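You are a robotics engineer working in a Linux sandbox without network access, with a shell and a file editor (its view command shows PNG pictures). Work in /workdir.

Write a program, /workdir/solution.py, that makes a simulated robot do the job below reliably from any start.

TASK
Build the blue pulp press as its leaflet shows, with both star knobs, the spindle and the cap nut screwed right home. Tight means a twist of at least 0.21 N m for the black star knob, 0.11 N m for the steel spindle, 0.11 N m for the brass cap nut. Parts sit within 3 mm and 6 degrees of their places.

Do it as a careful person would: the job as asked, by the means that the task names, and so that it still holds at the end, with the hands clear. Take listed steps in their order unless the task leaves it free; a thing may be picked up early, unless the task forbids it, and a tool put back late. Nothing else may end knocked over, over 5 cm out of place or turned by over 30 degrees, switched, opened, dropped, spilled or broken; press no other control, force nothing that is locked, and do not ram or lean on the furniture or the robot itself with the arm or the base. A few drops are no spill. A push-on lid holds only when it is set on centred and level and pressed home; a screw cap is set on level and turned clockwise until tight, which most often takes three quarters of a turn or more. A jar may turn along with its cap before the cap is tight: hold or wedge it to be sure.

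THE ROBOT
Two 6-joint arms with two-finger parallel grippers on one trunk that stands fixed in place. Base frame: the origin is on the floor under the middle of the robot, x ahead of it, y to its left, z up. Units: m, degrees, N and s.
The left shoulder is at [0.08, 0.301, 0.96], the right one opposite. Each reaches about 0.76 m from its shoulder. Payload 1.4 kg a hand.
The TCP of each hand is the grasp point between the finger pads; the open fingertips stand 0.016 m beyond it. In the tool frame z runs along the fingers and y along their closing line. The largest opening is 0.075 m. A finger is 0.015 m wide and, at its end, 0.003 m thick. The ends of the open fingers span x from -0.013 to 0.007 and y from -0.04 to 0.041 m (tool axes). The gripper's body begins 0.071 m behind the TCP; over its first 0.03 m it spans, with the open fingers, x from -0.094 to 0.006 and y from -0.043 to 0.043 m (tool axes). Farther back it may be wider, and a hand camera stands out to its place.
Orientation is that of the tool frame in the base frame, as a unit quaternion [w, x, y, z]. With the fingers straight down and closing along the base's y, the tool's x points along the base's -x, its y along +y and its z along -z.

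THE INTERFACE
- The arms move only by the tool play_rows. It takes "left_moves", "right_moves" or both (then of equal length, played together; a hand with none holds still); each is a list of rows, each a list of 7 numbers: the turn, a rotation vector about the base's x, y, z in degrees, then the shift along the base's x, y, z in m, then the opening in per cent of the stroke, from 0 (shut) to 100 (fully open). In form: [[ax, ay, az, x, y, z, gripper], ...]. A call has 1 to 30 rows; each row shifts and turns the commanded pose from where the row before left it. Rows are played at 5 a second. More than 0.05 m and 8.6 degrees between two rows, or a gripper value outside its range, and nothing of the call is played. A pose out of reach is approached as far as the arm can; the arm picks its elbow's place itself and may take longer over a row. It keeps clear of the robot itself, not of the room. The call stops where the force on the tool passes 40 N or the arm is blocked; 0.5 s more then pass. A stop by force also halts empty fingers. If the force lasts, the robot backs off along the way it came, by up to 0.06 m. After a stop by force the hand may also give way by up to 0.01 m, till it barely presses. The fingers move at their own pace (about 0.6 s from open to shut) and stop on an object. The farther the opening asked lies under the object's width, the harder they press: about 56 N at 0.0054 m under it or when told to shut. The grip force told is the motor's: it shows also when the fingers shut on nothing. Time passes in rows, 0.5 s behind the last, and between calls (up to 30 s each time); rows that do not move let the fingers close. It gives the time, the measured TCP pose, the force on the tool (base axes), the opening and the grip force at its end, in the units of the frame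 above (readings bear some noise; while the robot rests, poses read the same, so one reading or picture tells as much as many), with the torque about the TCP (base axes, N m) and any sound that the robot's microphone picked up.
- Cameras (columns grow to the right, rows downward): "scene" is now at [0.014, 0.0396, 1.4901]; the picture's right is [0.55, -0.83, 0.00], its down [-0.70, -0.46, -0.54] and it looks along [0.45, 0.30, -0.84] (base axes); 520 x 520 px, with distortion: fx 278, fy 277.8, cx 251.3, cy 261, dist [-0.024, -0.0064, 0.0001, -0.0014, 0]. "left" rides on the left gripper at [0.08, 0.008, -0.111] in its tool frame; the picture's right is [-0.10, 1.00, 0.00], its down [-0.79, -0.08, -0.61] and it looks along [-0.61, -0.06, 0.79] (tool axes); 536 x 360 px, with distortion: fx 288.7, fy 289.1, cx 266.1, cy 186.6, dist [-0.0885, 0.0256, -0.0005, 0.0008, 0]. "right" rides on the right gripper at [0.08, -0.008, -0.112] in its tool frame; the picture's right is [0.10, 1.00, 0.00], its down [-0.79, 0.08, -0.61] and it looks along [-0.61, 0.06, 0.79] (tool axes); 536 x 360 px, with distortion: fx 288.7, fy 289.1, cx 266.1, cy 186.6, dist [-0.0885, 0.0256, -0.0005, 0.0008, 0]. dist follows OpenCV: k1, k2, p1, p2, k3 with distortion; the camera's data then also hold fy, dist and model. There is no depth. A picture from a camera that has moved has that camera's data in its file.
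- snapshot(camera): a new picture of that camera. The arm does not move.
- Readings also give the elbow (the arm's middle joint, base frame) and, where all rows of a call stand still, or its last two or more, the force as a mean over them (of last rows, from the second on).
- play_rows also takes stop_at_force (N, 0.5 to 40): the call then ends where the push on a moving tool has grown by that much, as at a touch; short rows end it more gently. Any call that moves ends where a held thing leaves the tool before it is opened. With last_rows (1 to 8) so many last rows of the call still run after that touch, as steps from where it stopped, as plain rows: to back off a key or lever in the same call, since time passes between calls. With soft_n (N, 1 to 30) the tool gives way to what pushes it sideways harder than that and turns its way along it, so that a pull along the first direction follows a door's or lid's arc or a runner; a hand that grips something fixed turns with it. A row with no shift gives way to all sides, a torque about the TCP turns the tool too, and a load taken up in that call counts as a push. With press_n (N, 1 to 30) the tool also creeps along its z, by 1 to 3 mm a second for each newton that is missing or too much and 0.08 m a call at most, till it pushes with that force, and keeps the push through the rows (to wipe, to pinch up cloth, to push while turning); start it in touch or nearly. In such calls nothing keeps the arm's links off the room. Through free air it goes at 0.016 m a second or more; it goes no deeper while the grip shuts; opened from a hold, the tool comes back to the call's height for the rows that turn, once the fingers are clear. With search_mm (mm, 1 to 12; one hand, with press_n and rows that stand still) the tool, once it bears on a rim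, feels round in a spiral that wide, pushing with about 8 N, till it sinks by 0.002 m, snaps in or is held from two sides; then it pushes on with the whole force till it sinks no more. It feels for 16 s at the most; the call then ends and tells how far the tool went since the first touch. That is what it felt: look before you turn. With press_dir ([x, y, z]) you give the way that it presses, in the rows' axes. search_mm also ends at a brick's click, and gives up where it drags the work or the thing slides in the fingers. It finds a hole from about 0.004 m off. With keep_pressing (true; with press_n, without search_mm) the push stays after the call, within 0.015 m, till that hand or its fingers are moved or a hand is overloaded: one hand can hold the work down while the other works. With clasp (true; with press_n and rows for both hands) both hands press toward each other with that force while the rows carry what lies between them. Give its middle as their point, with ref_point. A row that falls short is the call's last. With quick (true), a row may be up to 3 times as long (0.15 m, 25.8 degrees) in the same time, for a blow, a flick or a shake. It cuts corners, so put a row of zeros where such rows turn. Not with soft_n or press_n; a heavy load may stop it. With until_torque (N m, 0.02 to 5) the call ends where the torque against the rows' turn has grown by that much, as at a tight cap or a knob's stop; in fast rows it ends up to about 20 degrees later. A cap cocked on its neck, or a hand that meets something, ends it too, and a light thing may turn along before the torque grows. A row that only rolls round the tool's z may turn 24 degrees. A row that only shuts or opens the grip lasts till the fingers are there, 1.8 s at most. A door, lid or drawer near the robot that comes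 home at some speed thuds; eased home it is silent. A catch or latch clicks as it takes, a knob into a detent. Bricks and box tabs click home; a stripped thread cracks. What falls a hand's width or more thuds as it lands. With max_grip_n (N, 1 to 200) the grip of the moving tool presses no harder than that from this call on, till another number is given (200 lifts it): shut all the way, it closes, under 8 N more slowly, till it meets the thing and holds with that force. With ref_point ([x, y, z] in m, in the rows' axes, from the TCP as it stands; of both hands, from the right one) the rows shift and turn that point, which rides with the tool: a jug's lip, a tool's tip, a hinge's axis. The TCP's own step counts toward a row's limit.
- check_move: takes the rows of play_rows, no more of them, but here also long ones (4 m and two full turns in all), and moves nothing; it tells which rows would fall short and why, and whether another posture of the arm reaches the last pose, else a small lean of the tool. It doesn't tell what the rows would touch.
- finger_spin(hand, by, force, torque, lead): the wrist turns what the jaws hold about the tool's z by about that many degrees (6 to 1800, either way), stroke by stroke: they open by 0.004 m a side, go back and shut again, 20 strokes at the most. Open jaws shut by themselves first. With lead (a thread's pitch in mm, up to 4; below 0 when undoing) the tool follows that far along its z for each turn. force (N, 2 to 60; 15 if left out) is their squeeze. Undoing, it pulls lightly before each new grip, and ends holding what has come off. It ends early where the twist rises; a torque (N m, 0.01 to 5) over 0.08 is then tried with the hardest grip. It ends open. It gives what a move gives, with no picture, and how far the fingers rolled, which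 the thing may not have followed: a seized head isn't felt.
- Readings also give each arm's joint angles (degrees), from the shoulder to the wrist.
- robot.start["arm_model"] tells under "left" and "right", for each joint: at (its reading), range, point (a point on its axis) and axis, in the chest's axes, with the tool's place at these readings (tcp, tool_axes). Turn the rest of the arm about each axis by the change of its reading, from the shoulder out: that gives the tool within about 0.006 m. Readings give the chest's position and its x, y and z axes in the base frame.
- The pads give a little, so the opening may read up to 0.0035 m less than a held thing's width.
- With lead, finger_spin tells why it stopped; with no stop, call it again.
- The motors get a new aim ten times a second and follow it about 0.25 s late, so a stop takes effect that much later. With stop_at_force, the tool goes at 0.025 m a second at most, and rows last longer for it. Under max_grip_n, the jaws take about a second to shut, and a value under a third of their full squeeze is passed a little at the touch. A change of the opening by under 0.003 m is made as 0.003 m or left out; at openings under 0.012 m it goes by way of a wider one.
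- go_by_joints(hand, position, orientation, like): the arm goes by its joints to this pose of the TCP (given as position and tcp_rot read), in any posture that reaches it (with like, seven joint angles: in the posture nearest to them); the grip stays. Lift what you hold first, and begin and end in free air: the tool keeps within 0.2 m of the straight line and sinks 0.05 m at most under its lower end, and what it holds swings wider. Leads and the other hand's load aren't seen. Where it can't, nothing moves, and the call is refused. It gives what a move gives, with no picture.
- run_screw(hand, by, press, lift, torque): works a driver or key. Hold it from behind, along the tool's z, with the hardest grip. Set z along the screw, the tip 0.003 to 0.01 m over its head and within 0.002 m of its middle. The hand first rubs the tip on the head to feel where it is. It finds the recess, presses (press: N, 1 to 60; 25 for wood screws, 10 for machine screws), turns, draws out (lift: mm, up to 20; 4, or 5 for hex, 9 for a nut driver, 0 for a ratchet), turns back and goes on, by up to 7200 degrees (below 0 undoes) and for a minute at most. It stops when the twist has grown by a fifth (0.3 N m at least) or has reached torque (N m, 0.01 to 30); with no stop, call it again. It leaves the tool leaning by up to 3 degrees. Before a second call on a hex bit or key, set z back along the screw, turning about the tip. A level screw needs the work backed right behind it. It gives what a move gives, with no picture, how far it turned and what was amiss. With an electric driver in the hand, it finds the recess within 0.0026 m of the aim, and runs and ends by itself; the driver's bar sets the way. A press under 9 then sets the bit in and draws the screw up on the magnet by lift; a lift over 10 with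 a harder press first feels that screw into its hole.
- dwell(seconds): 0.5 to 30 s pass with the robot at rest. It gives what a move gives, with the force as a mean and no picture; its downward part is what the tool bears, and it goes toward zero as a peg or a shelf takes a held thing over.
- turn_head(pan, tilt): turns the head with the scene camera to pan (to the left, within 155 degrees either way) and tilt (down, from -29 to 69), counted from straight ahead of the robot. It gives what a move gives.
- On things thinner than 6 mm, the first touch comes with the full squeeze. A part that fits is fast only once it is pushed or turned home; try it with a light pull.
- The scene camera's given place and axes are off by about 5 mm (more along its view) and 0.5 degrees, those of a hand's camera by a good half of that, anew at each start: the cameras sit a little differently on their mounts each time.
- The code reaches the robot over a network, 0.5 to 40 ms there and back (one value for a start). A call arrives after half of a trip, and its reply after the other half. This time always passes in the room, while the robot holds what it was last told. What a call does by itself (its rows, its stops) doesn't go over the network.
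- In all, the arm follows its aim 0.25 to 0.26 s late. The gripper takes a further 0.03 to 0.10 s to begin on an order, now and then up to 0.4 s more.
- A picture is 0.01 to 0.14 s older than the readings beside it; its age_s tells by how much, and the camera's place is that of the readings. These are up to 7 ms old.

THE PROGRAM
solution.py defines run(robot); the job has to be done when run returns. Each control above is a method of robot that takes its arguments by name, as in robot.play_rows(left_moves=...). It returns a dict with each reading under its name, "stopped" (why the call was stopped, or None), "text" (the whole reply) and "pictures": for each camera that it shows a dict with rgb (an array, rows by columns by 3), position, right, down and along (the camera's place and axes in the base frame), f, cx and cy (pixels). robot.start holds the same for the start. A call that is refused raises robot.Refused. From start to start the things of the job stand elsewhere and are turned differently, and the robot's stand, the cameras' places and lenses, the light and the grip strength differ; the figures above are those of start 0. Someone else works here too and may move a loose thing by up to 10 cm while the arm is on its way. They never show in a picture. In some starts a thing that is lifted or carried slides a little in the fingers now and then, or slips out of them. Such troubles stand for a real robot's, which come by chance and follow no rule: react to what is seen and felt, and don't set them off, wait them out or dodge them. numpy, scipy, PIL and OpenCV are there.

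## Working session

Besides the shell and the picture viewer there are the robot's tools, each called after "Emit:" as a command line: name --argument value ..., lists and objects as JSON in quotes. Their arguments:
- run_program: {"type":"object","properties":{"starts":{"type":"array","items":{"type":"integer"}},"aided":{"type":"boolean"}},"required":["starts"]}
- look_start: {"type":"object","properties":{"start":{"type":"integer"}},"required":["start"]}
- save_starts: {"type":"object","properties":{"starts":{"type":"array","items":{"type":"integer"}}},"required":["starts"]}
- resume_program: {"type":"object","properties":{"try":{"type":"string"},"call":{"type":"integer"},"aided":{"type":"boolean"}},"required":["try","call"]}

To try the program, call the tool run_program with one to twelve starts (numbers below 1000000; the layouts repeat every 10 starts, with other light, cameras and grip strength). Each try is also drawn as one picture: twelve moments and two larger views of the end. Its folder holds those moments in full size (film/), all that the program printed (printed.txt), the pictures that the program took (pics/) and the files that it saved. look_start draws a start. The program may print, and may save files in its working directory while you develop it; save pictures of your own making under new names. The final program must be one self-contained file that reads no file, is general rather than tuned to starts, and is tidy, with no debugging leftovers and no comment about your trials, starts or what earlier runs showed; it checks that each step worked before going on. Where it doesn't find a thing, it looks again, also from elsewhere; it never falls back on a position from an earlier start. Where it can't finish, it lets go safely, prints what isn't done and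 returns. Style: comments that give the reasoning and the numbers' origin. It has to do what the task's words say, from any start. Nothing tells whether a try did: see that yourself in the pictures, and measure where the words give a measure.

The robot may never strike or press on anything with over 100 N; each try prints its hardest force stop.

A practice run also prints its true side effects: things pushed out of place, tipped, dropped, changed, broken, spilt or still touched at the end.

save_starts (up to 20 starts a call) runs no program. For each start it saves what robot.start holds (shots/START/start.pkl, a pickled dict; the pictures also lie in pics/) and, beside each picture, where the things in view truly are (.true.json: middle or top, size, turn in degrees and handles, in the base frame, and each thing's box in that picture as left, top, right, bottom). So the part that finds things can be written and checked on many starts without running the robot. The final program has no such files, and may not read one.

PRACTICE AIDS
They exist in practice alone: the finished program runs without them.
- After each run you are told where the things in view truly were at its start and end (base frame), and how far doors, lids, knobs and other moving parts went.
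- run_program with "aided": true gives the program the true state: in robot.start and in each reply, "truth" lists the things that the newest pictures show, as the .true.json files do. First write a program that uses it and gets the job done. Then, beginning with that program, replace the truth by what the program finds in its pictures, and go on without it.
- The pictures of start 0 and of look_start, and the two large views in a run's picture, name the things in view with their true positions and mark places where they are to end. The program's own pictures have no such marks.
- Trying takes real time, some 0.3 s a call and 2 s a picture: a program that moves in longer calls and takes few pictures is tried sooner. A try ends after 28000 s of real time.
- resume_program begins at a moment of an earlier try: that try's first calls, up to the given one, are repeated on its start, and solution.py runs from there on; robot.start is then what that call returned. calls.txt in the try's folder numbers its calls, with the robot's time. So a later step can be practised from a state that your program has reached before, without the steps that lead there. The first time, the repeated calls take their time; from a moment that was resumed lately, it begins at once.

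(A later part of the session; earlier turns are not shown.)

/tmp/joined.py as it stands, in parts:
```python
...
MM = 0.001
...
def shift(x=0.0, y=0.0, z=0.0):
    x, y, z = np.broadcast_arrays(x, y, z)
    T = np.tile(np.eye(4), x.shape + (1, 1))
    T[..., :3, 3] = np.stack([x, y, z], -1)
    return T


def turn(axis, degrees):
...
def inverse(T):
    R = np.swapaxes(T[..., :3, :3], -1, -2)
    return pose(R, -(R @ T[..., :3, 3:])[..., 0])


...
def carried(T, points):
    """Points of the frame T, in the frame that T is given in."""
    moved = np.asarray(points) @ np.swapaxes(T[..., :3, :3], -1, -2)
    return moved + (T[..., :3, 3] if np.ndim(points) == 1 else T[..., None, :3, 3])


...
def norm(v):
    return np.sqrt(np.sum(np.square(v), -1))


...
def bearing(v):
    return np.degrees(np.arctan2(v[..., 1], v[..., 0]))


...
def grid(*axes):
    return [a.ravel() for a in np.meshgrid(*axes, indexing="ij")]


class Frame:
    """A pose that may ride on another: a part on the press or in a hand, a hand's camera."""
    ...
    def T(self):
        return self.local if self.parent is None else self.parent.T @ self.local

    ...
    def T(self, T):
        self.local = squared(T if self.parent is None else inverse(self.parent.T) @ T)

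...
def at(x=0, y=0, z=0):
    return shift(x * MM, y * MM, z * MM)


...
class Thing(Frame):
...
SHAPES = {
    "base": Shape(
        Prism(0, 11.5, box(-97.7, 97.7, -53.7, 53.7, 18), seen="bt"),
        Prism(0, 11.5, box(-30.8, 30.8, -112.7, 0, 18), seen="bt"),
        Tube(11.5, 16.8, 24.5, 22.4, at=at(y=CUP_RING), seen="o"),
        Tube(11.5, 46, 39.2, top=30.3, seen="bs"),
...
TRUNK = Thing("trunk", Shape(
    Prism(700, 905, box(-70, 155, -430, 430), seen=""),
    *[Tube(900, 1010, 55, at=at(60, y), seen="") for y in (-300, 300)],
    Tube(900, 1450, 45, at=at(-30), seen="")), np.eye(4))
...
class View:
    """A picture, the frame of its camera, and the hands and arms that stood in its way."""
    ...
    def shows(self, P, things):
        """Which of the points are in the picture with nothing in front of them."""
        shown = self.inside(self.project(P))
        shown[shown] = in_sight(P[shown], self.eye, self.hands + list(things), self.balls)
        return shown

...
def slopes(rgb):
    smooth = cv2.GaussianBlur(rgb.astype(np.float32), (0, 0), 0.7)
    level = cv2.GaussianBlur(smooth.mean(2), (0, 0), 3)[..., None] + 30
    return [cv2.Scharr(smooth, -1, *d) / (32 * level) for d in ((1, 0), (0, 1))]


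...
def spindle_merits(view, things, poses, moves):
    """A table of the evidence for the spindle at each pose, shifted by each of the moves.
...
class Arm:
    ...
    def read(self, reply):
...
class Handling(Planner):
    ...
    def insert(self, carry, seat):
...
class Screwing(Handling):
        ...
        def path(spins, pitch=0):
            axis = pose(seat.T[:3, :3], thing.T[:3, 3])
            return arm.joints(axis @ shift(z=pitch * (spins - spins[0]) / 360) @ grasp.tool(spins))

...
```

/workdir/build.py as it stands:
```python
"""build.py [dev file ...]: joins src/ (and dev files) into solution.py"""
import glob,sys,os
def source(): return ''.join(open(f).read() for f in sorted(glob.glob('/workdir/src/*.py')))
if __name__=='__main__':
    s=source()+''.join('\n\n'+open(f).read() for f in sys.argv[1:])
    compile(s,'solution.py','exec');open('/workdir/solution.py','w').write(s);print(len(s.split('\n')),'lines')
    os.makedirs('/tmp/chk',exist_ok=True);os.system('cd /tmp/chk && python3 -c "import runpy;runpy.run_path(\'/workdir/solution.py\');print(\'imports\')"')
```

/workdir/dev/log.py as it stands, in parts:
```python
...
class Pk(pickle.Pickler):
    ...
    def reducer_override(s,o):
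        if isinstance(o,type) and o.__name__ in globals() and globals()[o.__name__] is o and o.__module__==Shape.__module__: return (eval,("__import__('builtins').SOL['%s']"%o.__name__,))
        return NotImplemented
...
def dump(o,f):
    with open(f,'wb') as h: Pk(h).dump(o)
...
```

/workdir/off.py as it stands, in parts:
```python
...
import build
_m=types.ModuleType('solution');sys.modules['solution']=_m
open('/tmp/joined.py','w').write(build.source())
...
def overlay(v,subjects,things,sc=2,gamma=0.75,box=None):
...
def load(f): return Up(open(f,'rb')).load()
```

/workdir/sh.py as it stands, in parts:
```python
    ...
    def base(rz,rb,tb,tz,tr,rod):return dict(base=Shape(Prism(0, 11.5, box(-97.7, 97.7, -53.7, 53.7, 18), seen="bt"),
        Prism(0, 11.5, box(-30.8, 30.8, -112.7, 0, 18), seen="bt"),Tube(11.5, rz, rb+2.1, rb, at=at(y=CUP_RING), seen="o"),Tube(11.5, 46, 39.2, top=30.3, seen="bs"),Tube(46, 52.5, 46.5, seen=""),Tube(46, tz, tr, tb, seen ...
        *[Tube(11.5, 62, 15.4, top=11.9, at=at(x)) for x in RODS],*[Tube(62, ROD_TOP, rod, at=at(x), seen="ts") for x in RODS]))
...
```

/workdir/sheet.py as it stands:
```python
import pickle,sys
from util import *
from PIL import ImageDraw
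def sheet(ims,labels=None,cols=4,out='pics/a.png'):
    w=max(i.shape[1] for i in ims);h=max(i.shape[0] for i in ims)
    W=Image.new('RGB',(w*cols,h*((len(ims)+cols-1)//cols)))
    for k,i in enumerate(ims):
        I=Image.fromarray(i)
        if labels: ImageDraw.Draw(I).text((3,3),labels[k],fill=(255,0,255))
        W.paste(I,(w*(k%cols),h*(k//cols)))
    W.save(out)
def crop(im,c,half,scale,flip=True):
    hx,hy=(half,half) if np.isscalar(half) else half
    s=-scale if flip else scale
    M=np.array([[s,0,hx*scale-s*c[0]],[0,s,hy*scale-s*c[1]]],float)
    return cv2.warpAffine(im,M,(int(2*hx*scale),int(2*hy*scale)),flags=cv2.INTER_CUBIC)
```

View /workdir/pics/b.png

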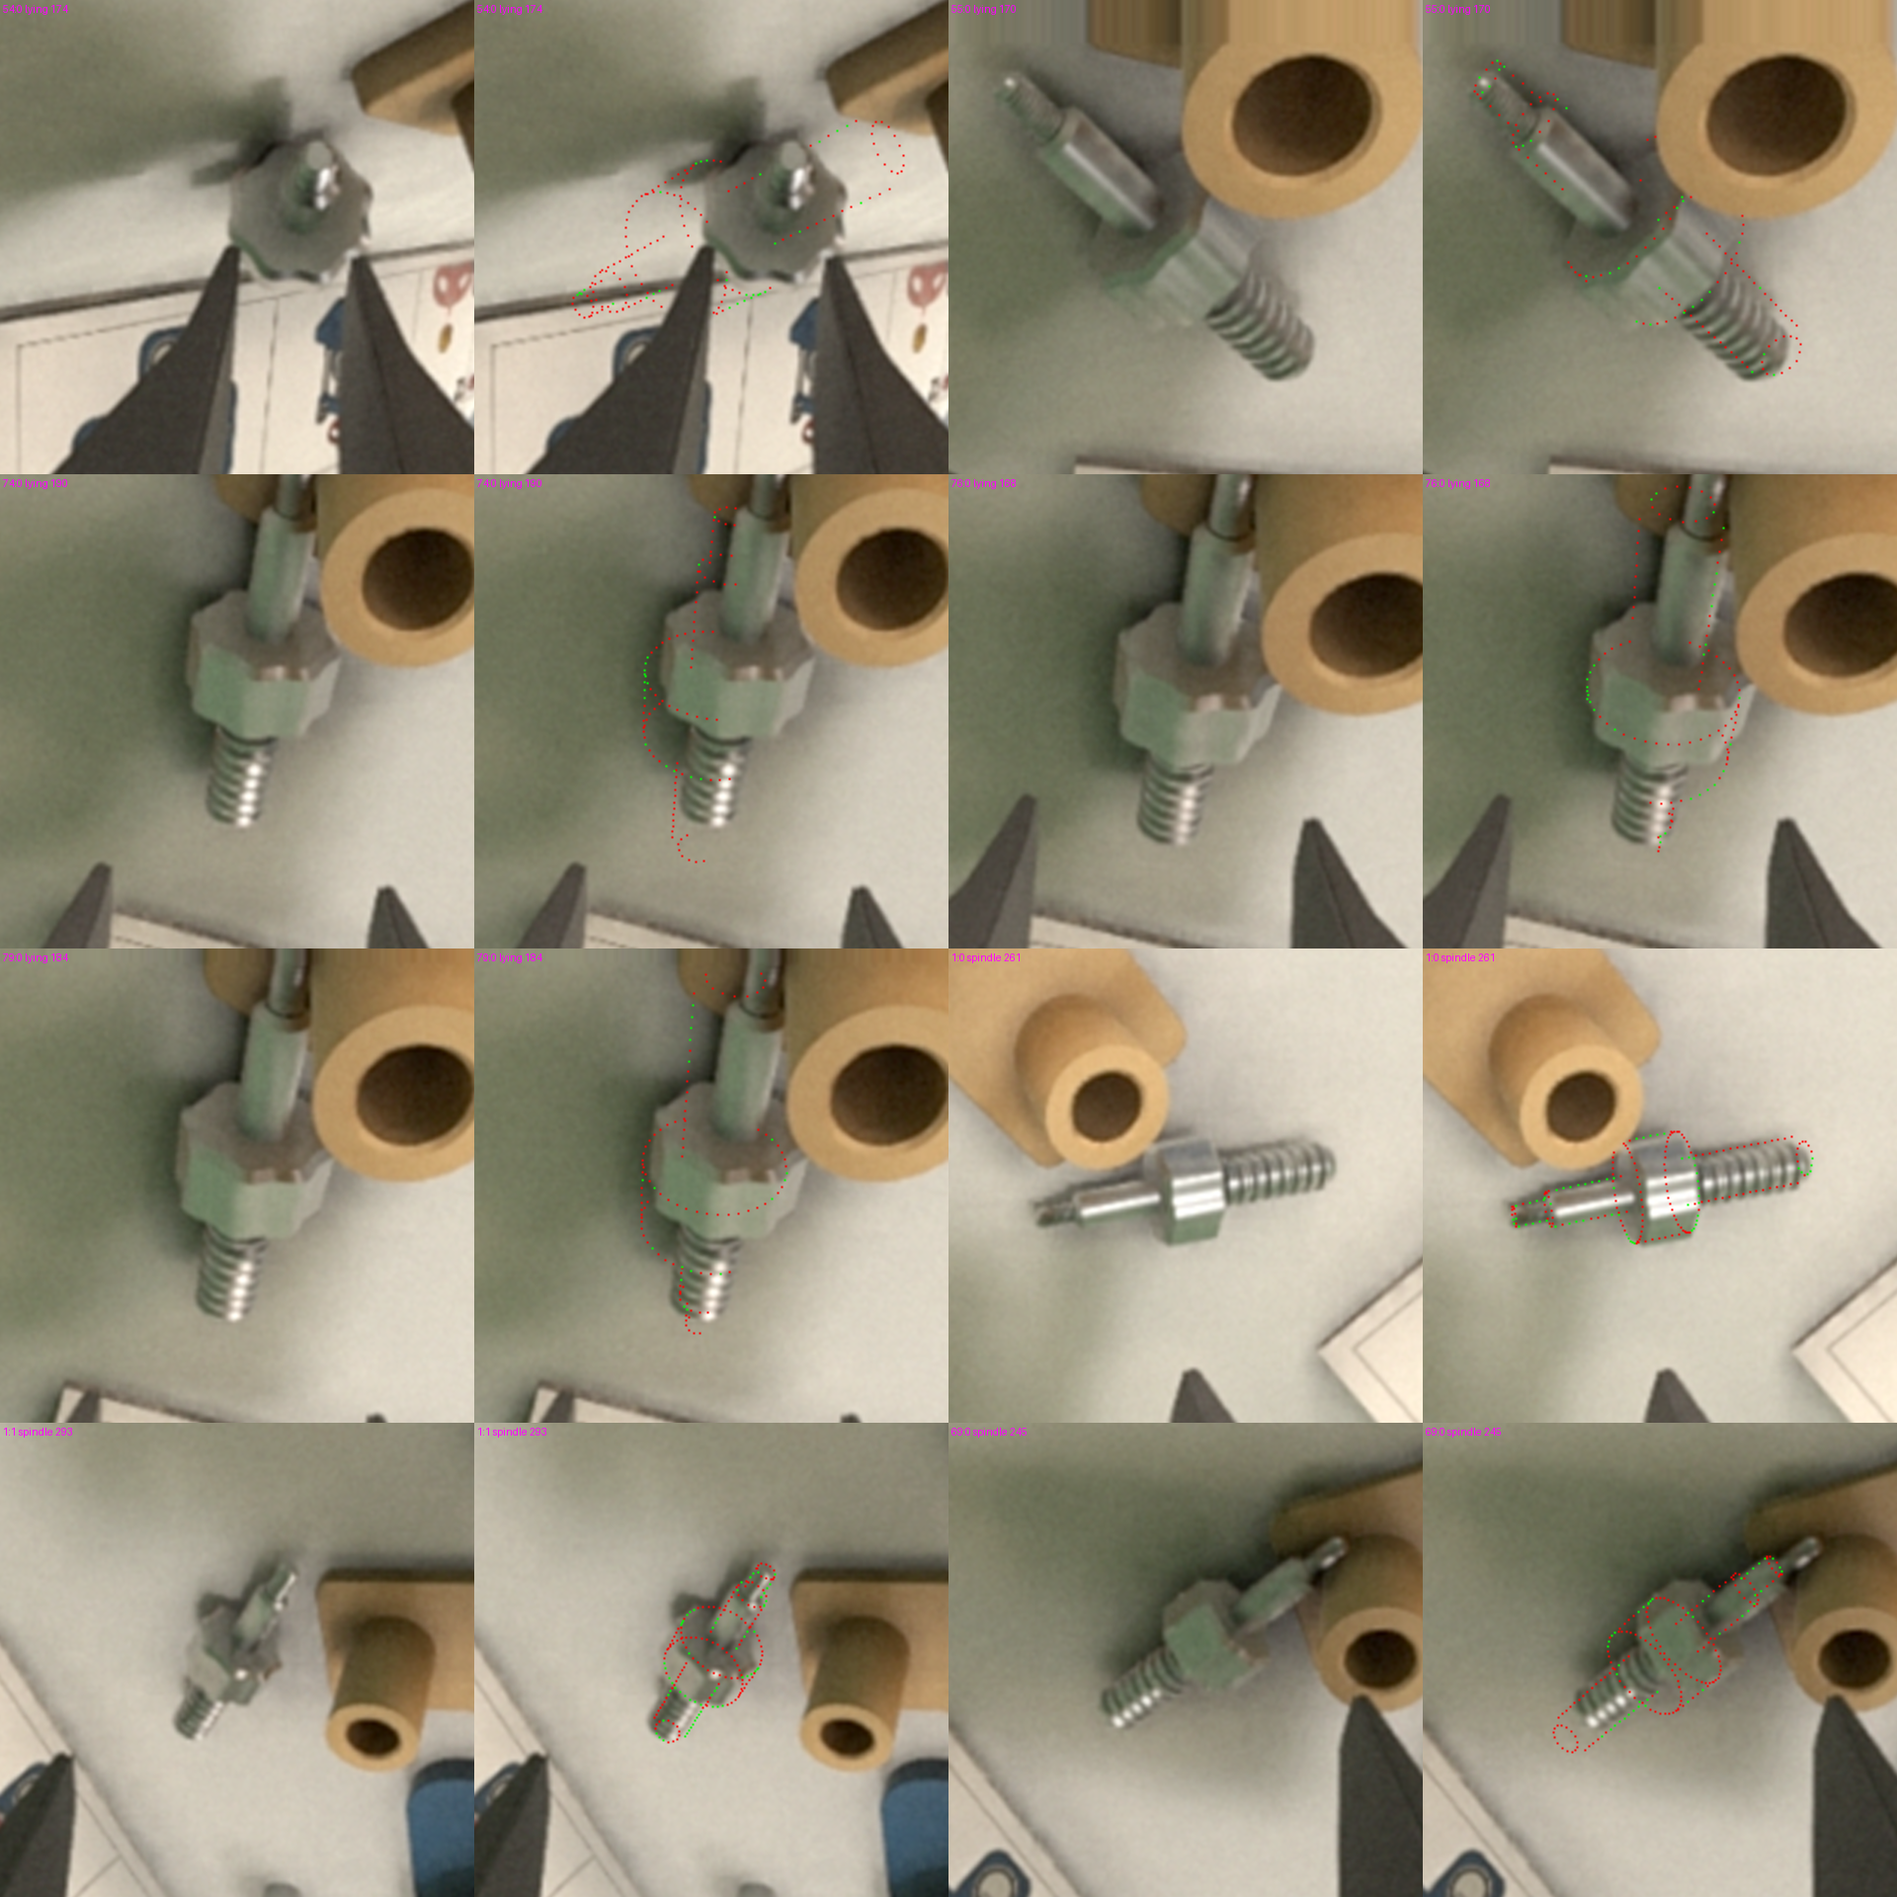

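View /workdir/pics/a.png

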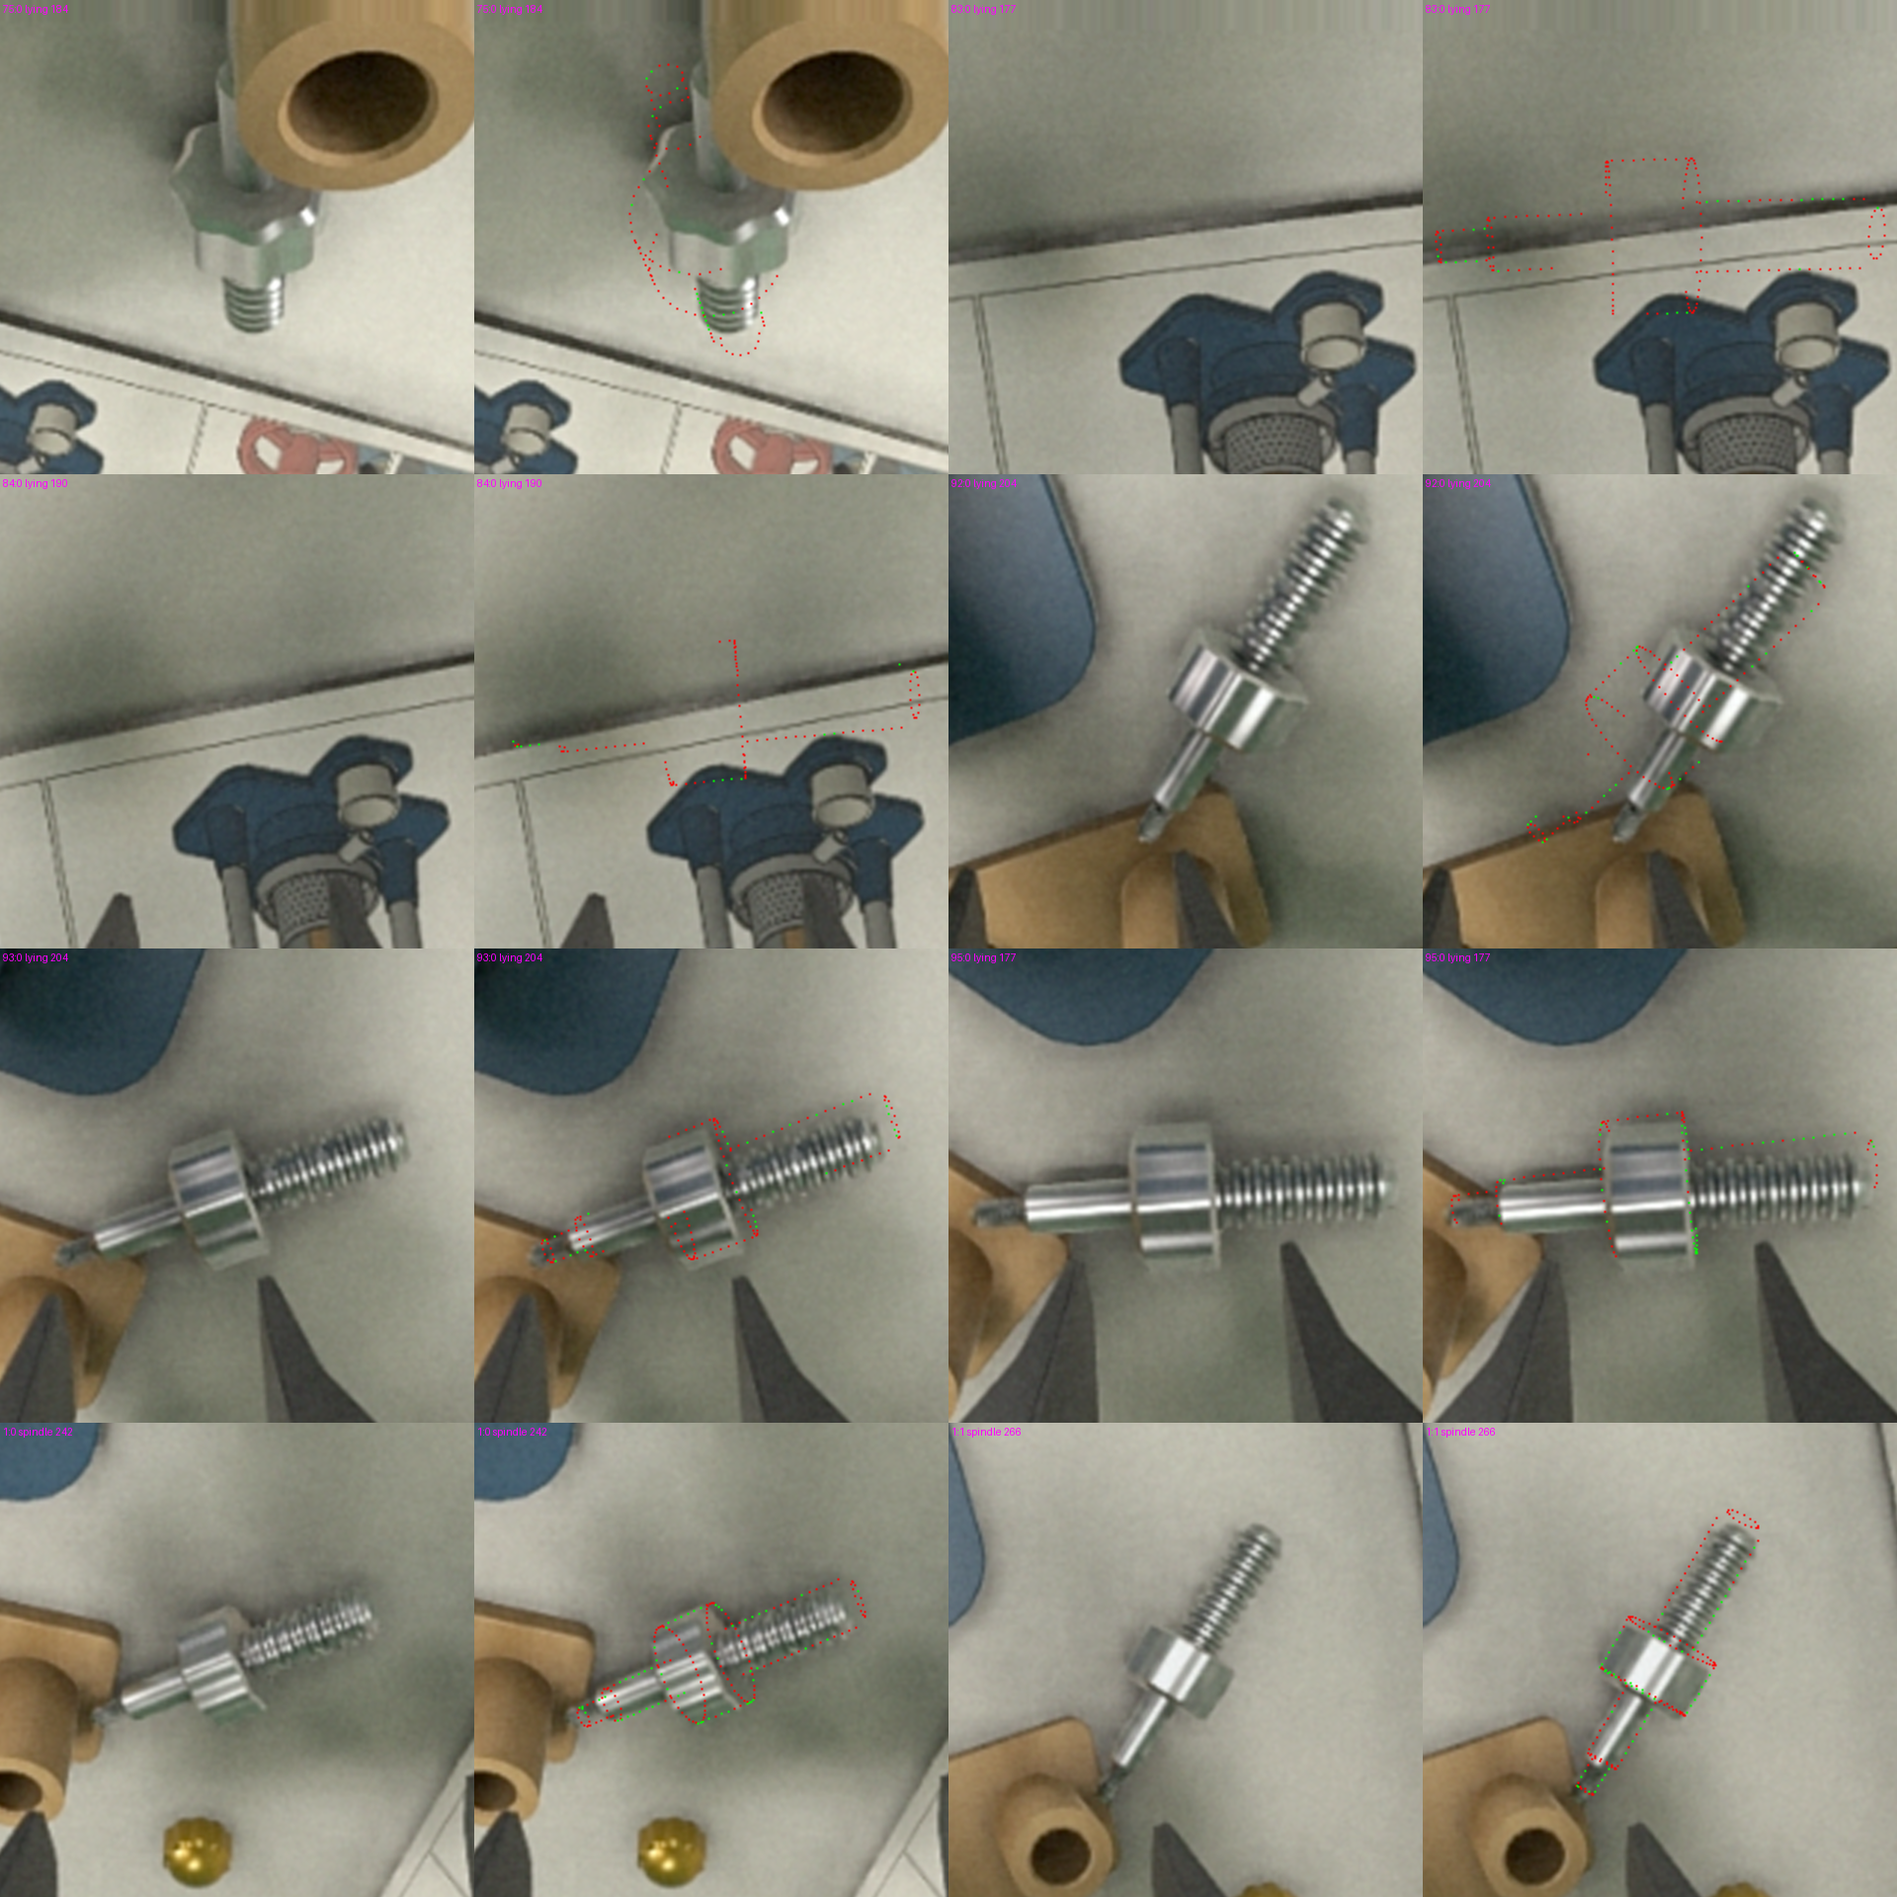

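```bash
cd /workdir && cat spd.py | head -60; cat > /tmp/q.py <<'E'
import sys;sys.path.insert(0,'/workdir')
from off import *
for d in sorted(glob.glob('runs/023_start4*')):
    last=None
    for f in sorted(glob.glob(d+'/my/[0-9]*.pkl')):
        with open(f,'rb') as h: head=h.read(200)
        if b'lying' not in head: continue
        N=load(f);t=[t for t in N['truth'] if t['name'].endswith('spindle')]
        if t and str(t[0]['centre'])!=last:
            last=str(t[0]['centre']);print(d[-2:],f[-7:-4],{k:v for k,v in t[0].items() if k not in('name','box')})
E
python3 /tmp/q.py
```

```text
"""spindle data set: per try the survey, its views, the close views and the true pose"""
from off import *
def true_in(s,T,name):
    b=[t for t in T if t['name'].endswith('base')][0];t=[t for t in T if t['name'].endswith(name)][0]
    TB=shift(*b['centre'][:2],.74)@turn('z',b['yaw']+0.)@at(y=29.5)
    return s.base.T@inverse(TB)@true_things([t])[0].T,t
def get(d):
    L=load(d+'/log.pkl');s=L['s'];T,t=true_in(s,L['truth'],'spindle');close=[]
    c=shift(*carried(T,[0,0,.043]));T=c@turn('z',{2:-90.,3:90.,6:90.,9:-90.}.get(int(d[-1]),0.))@inverse(c)@T
    for f in sorted(glob.glob(d+'/my/[0-9]*.pkl'))[:14]:
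        N=load(f)
        if N['kind']=='spindle': close.append(N)
    return s,L['V'],close,T,t
DIRS=sorted(glob.glob('runs/019_*')+glob.glob('runs/020_*'))
if __name__=='__main__':
    ims=[];lab=[]
    for d in DIRS:
        s,V,close,T,t=get(d);c=carried(T,[0,0,.043]);sp=Thing('spindle',SHAPES['spindle'],T)
        known=[x for x in s.things if x.name!='spindle']
        A=[v for v in V+[v for N in close for v in N['views']] if v.shows(c[None],known)[0]]
        A.sort(key=lambda v:norm(v.eye-c));f=[x for x in s.things if x.name=='spindle']
        print(d,t['centre'],t['yaw'],t['tilt'],len(close),[round(norm(v.eye-c),2) for v in A[:6]],[ (round(norm(carried(x.T,[0,0,.043])-c)*1e3,1),round(float(x.T[:3,2]@T[:3,2]),2)) for x in f])
        ims.append(overlay(A[0],[],known,2,.8,(c,72)));lab.append(d[-2:]+' %.2f'%norm(A[0].eye-c))
    sheet(ims,lab,5)
40 075 {'centre': [0.571, 0.36, 0.755], 'size': [0.029, 0.029, 0.086], 'yaw': 88.0, 'tilt': 90, 'foot_top_z': [0.74, 0.769]}
40 083 {'centre': [0.541, 0.361, 0.755], 'size': [0.029, 0.029, 0.086], 'yaw': 178.0, 'tilt': 90, 'foot_top_z': [0.735, 0.774]}
40 113 {'centre': [0.614, 0.358, 0.755], 'size': [0.029, 0.029, 0.086], 'yaw': -2.0, 'tilt': 90, 'foot_top_z': [0.737, 0.772]}
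40 139 {'centre': [0.619, 0.37, 0.754], 'size': [0.029, 0.029, 0.086], 'yaw': -179.0, 'tilt': 90, 'foot_top_z': [0.736, 0.772]}
41 054 {'centre': [0.615, -0.276, 0.755], 'size': [0.029, 0.029, 0.086], 'yaw': 53.0, 'tilt': 90, 'foot_top_z': [0.74, 0.769]}
41 074 {'centre': [0.607, -0.276, 0.755], 'size': [0.029, 0.029, 0.086], 'yaw': 110.0, 'tilt': 90, 'foot_top_z': [0.734, 0.775]}
41 100 {'centre': [0.321, -0.232, 0.754], 'size': [0.029, 0.029, 0.086], 'yaw': 30.0, 'tilt': 90, 'foot_top_z': [0.736, 0.772]}
42 006 {'centre': [0.74, -0.087, 0.754], 'size': [0.029, 0.029, 0.086], 'yaw': 140.0, 'tilt': 90, 'foot_top_z': [0.736, 0.772]}
42 048 {'centre': [0.739, -0.09, 0.755], 'size': [0.029, 0.029, 0.086], 'yaw': 134.0, 'tilt': 93, 'foot_top_z': [0.734, 0.775]}
42 057 {'centre': [0.737, -0.091, 0.755], 'size': [0.029, 0.029, 0.086], 'yaw': 118.0, 'tilt': 93, 'foot_top_z': [0.735, 0.775]}
42 092 {'centre': [0.734, -0.09, 0.754], 'size': [0.029, 0.029, 0.086], 'yaw': 108.0, 'tilt': 90, 'foot_top_z': [0.736, 0.772]}
43 027 {'centre': [0.522, -0.238, 0.762], 'size': [0.029, 0.029, 0.086], 'yaw': 27.0, 'tilt': 90, 'foot_top_z': [0.744, 0.78]}
43 038 {'centre': [0.354, -0.205, 0.755], 'size': [0.029, 0.029, 0.086], 'yaw': 29.0, 'tilt': 90, 'foot_top_z': [0.735, 0.775]}
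46 024 {'centre': [0.635, -0.06, 0.755], 'size': [0.029, 0.029, 0.086], 'yaw': 172.0, 'tilt': 90, 'foot_top_z': [0.736, 0.774]}
46 034 {'centre': [0.651, -0.063, 0.755], 'size': [0.029, 0.029, 0.086], 'yaw': -8.0, 'tilt': 90, 'foot_top_z': [0.734, 0.776]}
46 045 {'centre': [0.34, 0.045, 0.754], 'size': [0.029, 0.029, 0.086], 'yaw': 120.0, 'tilt': 90, 'foot_top_z': [0.736, 0.772]}
46 055 {'centre': [0.34, 0.058, 0.755], 'size': [0.029, 0.029, 0.086], 'yaw': 108.0, 'tilt': 90, 'foot_top_z': [0.736, 0.774]}
49 039 {'centre': [0.551, 0.193, 0.754], 'size': [0.029, 0.029, 0.086], 'yaw': -105.0, 'tilt': 90, 'foot_top_z': [0.736, 0.772]}
49 044 {'centre': [0.334, 0.146, 0.755], 'size': [0.029, 0.029, 0.086], 'yaw': 179.0, 'tilt': 90, 'foot_top_z': [0.736, 0.774]}
```

```bash
cd /workdir && mkdir -p ds && cat > e1.py <<'E'
"""collect views of the lying spindle with truth"""
from off import *
import hashlib
def prog_frame(base,T):
    b=[t for t in T if t['name'].endswith('base')]
    if not b: return None
    b=b[0];return base.T@inverse(shift(*b['centre'][:2],.74)@turn('z',b['yaw']+0.)@at(y=29.5))
out=[];seen=set()
for d in sorted(glob.glob('runs/01[5-9]_*')+glob.glob('runs/02*_*')):
    if not os.path.exists(d+'/log.pkl'): continue
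    try:L=load(d+'/log.pkl')
    except Exception as e: print(d,e);continue
    s=L['s'];M=prog_frame(s.base,L['truth']);t0=[t for t in L['truth'] if t['name'].endswith('spindle')]
    if M is None or not t0: continue
    def add(v,things,t,kind,f):
        h=hashlib.md5(v.rgb.tobytes()).hexdigest()
        if h in seen: return
        seen.add(h)
        if t.get('tilt',0)<60 or t['centre'][2]>.77:return
        c=carried(M,np.array(t['centre']));th=[Thing(x.name,x.shape,x.T) for x in things if x.name!='spindle']
        v.camera=Frame(v.camera.T);v.hands=[Thing('hand',x.shape,x.T) for x in v.hands]
        out.append(dict(d=d,f=f,kind=kind,rgb=v.rgb,cam=v.camera.T,focal=v.focal,middle=v.middle,lens=v.lens,hands=[(None if x.shape is TRUNK.shape else x.shape,x.T) for x in v.hands[1:]],balls=v.balls,
            things=[(x.name,x.T) for x in th],c=c,yaw=t['yaw']+bearing(M[:3,0]),key=(d,tuple(t['centre']),t['yaw']),table=s.table,dist=norm(v.eye-c),shown=bool(v.shows(c[None]+[0,0,.015],th)[0])))
    n0=len(out)
    for v in L['V'][13:]: add(v,s.things,t0[0],'over','')
    last=t0[0]
    for f in sorted(glob.glob(d+'/my/[0-9]*.pkl')):
        with open(f,'rb') as h: head=h.read(120)
        if b'lying' not in head and b'spindle' not in head and b'again' not in head: continue
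        N=load(f);t=[t for t in N['truth'] if t['name'].endswith('spindle')]
        if t:last=t[0]
        for v in N['views']: add(v,N['things'],last,N['kind'],f[-7:-4])
    print(d,len(out)-n0,sum(o['shown'] and o['dist']<.33 for o in out[n0:]),flush=True)
    for o in out[n0:]:
        i=out.index(o) if 0 else None
import pickle
class Pk(pickle.Pickler):
    def reducer_override(s,o):
        if isinstance(o,type) and o.__name__ in SOL and SOL[o.__name__] is o and o.__module__=='solution': return (eval,("__import__('builtins').SOL['%s']"%o.__name__,))
        return NotImplemented
for i,o in enumerate(out):
    with open('ds/%04d.pkl'%i,'wb') as h: Pk(h).dump(o)
pickle.dump([{k:o[k] for k in('d','f','kind','c','yaw','key','dist','shown')} for o in out],open('ds/index.pkl','wb'))
print(len(out))
E
time python3 e1.py; df -h /workdir | tail -1
```

```text
runs/019_start20 4 0
runs/019_start21 4 0
runs/019_start22 4 0
runs/019_start23 4 0
runs/019_start24 4 0
runs/019_start25 4 0
runs/019_start26 4 0
runs/019_start27 4 0
runs/019_start28 4 0
runs/019_start29 4 0
runs/020_start30 33 3
runs/020_start31 14 0
runs/020_start32 39 2
runs/020_start33 15 0
runs/020_start34 33 3
runs/020_start35 14 0
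runs/020_start36 11 0
runs/020_start37 58 11
runs/020_start38 12 0
runs/020_start39 9 0
runs/023_start40 82 70
runs/023_start41 62 57
runs/023_start42 122 53
runs/023_start43 29 14
runs/023_start46 48 41
runs/023_start49 23 8
644
/dev/vda        252G  6.4G   75G   8% /
real	0m14.137s
user	0m12.218s
sys	0m1.543s
```

```bash
cd /workdir && cat > dsu.py <<'E'
from off import *
IDX=pickle.load(open('/workdir/ds/index.pkl','rb'))
def item(i):
    o=load('/workdir/ds/%04d.pkl'%i);v=View.__new__(View)
    v.rgb,v.camera,v.focal,v.middle,v.lens,v.balls=o['rgb'],Frame(o['cam']),o['focal'],o['middle'],o['lens'],o['balls']
    v.size=np.array(v.rgb.shape[1::-1]);v.slope=slopes(v.rgb);v.hands=[TRUNK]+[Thing('hand',s,T) for s,T in o['hands']]
    o['view']=v;o['things']=[Thing(n,SHAPES[n],T) for n,T in o['things']];return o
def lie(c,yaw): return shift(*c)@turn('z',yaw+0.)@turn('y',90)@at(z=-43)
E
cat > e2.py <<'E'
from dsu import *
keys={}
for i,o in enumerate(IDX):
    if o['shown'] and o['dist']<.42: keys.setdefault(o['key'],[]).append(i)
ims=[];lab=[];axis={}
for k,I in keys.items():
    O=[item(i) for i in sorted(I,key=lambda i:IDX[i]['dist'])[:8]];x,y=grid(*[np.arange(-3,4,1.5)*MM]*2);mv=np.c_[x,y,0*x]
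    ys=O[0]['yaw']+np.arange(4)*90.;m=sum(spindle_merits(o['view'],o['things'],np.array([lie(o['c'],y) for y in ys]),mv).max(1) for o in O)
    a=m.argmax();axis[k]=a*90;print(len(axis)-1,k,len(I),m.round(0))
    o=max(O,key=lambda o:(o['view'].eye-o['c'])[2]/o['dist']**2);sp=Thing('spindle',SHAPES['spindle'],lie(o['c'],ys[a]))
    ims.append(overlay(o['view'],[sp],o['things']+[sp],2,.8,(o['c'],76)));lab.append('%d %s %.2f'%(len(axis)-1,k[0][-2:],o['dist']))
sheet(ims,lab,6);pickle.dump(axis,open('ds/axis.pkl','wb'))
E
python3 e2.py
```

```text
0 ('runs/019_start21', (0.615, -0.276, 0.755), 53.0) 1 [ 8. -2. 11. -2.]
1 ('runs/019_start23', (0.522, -0.238, 0.762), 27.0) 2 [-3.  7. -5. 10.]
2 ('runs/019_start24', (0.628, -0.234, 0.755), 86.0) 1 [ 8.  0. 11.  1.]
3 ('runs/019_start25', (0.63, -0.213, 0.755), -85.0) 1 [ 7. -1. 11. -2.]
4 ('runs/019_start26', (0.635, -0.06, 0.755), 172.0) 1 [-2.  5. -2. 11.]
5 ('runs/019_start27', (0.608, -0.123, 0.755), -104.0) 1 [ 5. -2. 11. -0.]
6 ('runs/019_start28', (0.661, -0.271, 0.755), -5.0) 1 [ 5. -2.  9. -1.]
7 ('runs/019_start29', (0.551, 0.193, 0.754), -105.0) 2 [-3.  7. -2.  0.]
8 ('runs/020_start30', (0.571, 0.36, 0.755), 88.0) 10 [ 47. -12.  71. -13.]
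9 ('runs/020_start30', (0.546, 0.441, 0.755), 42.0) 3 [-6. 13. -3. 18.]
10 ('runs/020_start31', (0.615, -0.276, 0.755), 53.0) 1 [ 6. -1.  9. -1.]
11 ('runs/020_start32', (0.74, -0.087, 0.754), 140.0) 11 [ 4.  7. -0. -5.]
12 ('runs/020_start33', (0.522, -0.238, 0.762), 27.0) 6 [-12.  20. -20.  23.]
13 ('runs/020_start34', (0.628, -0.234, 0.755), 86.0) 8 [ 39. -14.  57.  -8.]
14 ('runs/020_start35', (0.63, -0.213, 0.755), -85.0) 6 [ 28.  -8.  51. -12.]
15 ('runs/020_start36', (0.635, -0.06, 0.755), 172.0) 4 [-8. 16. -8. 38.]
16 ('runs/020_start37', (0.608, -0.123, 0.755), -104.0) 19 [ 13. -18.  45.   3.]
17 ('runs/020_start38', (0.661, -0.271, 0.755), -5.0) 1 [ 3. -1.  8. -1.]
18 ('runs/020_start39', (0.551, 0.193, 0.754), -105.0) 5 [-9. 26. -7. 13.]
19 ('runs/023_start40', (0.571, 0.36, 0.755), 88.0) 9 [ 19. -15.  40. -19.]
20 ('runs/023_start40', (0.541, 0.361, 0.755), 178.0) 18 [-17.  45. -19.  16.]
21 ('runs/023_start40', (0.57, 0.36, 0.755), 177.0) 2 [-6.  8. -6.  5.]
22 ('runs/023_start40', (0.614, 0.358, 0.755), -2.0) 36 [-19.  10. -16.  43.]
23 ('runs/023_start40', (0.619, 0.37, 0.754), -179.0) 6 [-11.  48. -11.  16.]
24 ('runs/023_start41', (0.615, -0.276, 0.755), 53.0) 7 [19. -3. 31. -9.]
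25 ('runs/023_start41', (0.607, -0.276, 0.755), 110.0) 45 [-14.  30. -24.  11.]
26 ('runs/023_start41', (0.321, -0.232, 0.754), 30.0) 5 [-10.  50. -10.  28.]
27 ('runs/023_start42', (0.74, -0.087, 0.754), 140.0) 8 [ 3. 41.  1.  5.]
28 ('runs/023_start42', (0.74, -0.087, 0.754), 139.0) 10 [ 6. 27.  1.  2.]
29 ('runs/023_start42', (0.739, -0.09, 0.755), 134.0) 11 [  9.  24.   8. -11.]
30 ('runs/023_start42', (0.737, -0.091, 0.755), 118.0) 30 [ 3. 52.  8. -5.]
31 ('runs/023_start42', (0.734, -0.09, 0.754), 108.0) 20 [ 0. 56.  0. 10.]
32 ('runs/023_start42', (0.728, -0.07, 0.755), 104.0) 6 [-8. 36. -6. 14.]
33 ('runs/023_start43', (0.522, -0.238, 0.762), 27.0) 14 [-16.  39. -22.  38.]
34 ('runs/023_start43', (0.354, -0.205, 0.755), 29.0) 2 [-2. 13. -3. 20.]
35 ('runs/023_start46', (0.635, -0.06, 0.755), 172.0) 5 [-3. 23. -3. 52.]
36 ('runs/023_start46', (0.651, -0.063, 0.755), -8.0) 20 [-7. 54. -8. 34.]
37 ('runs/023_start46', (0.34, 0.045, 0.754), 120.0) 5 [-5. 42. -9. 29.]
38 ('runs/023_start46', (0.34, 0.058, 0.755), 108.0) 12 [ -5.  59. -16.  45.]
39 ('runs/023_start49', (0.551, 0.193, 0.754), -105.0) 6 [ -5.  34. -10.  15.]
40 ('runs/023_start49', (0.334, 0.146, 0.755), 179.0) 4 [-2. 41. -3. 26.]
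```

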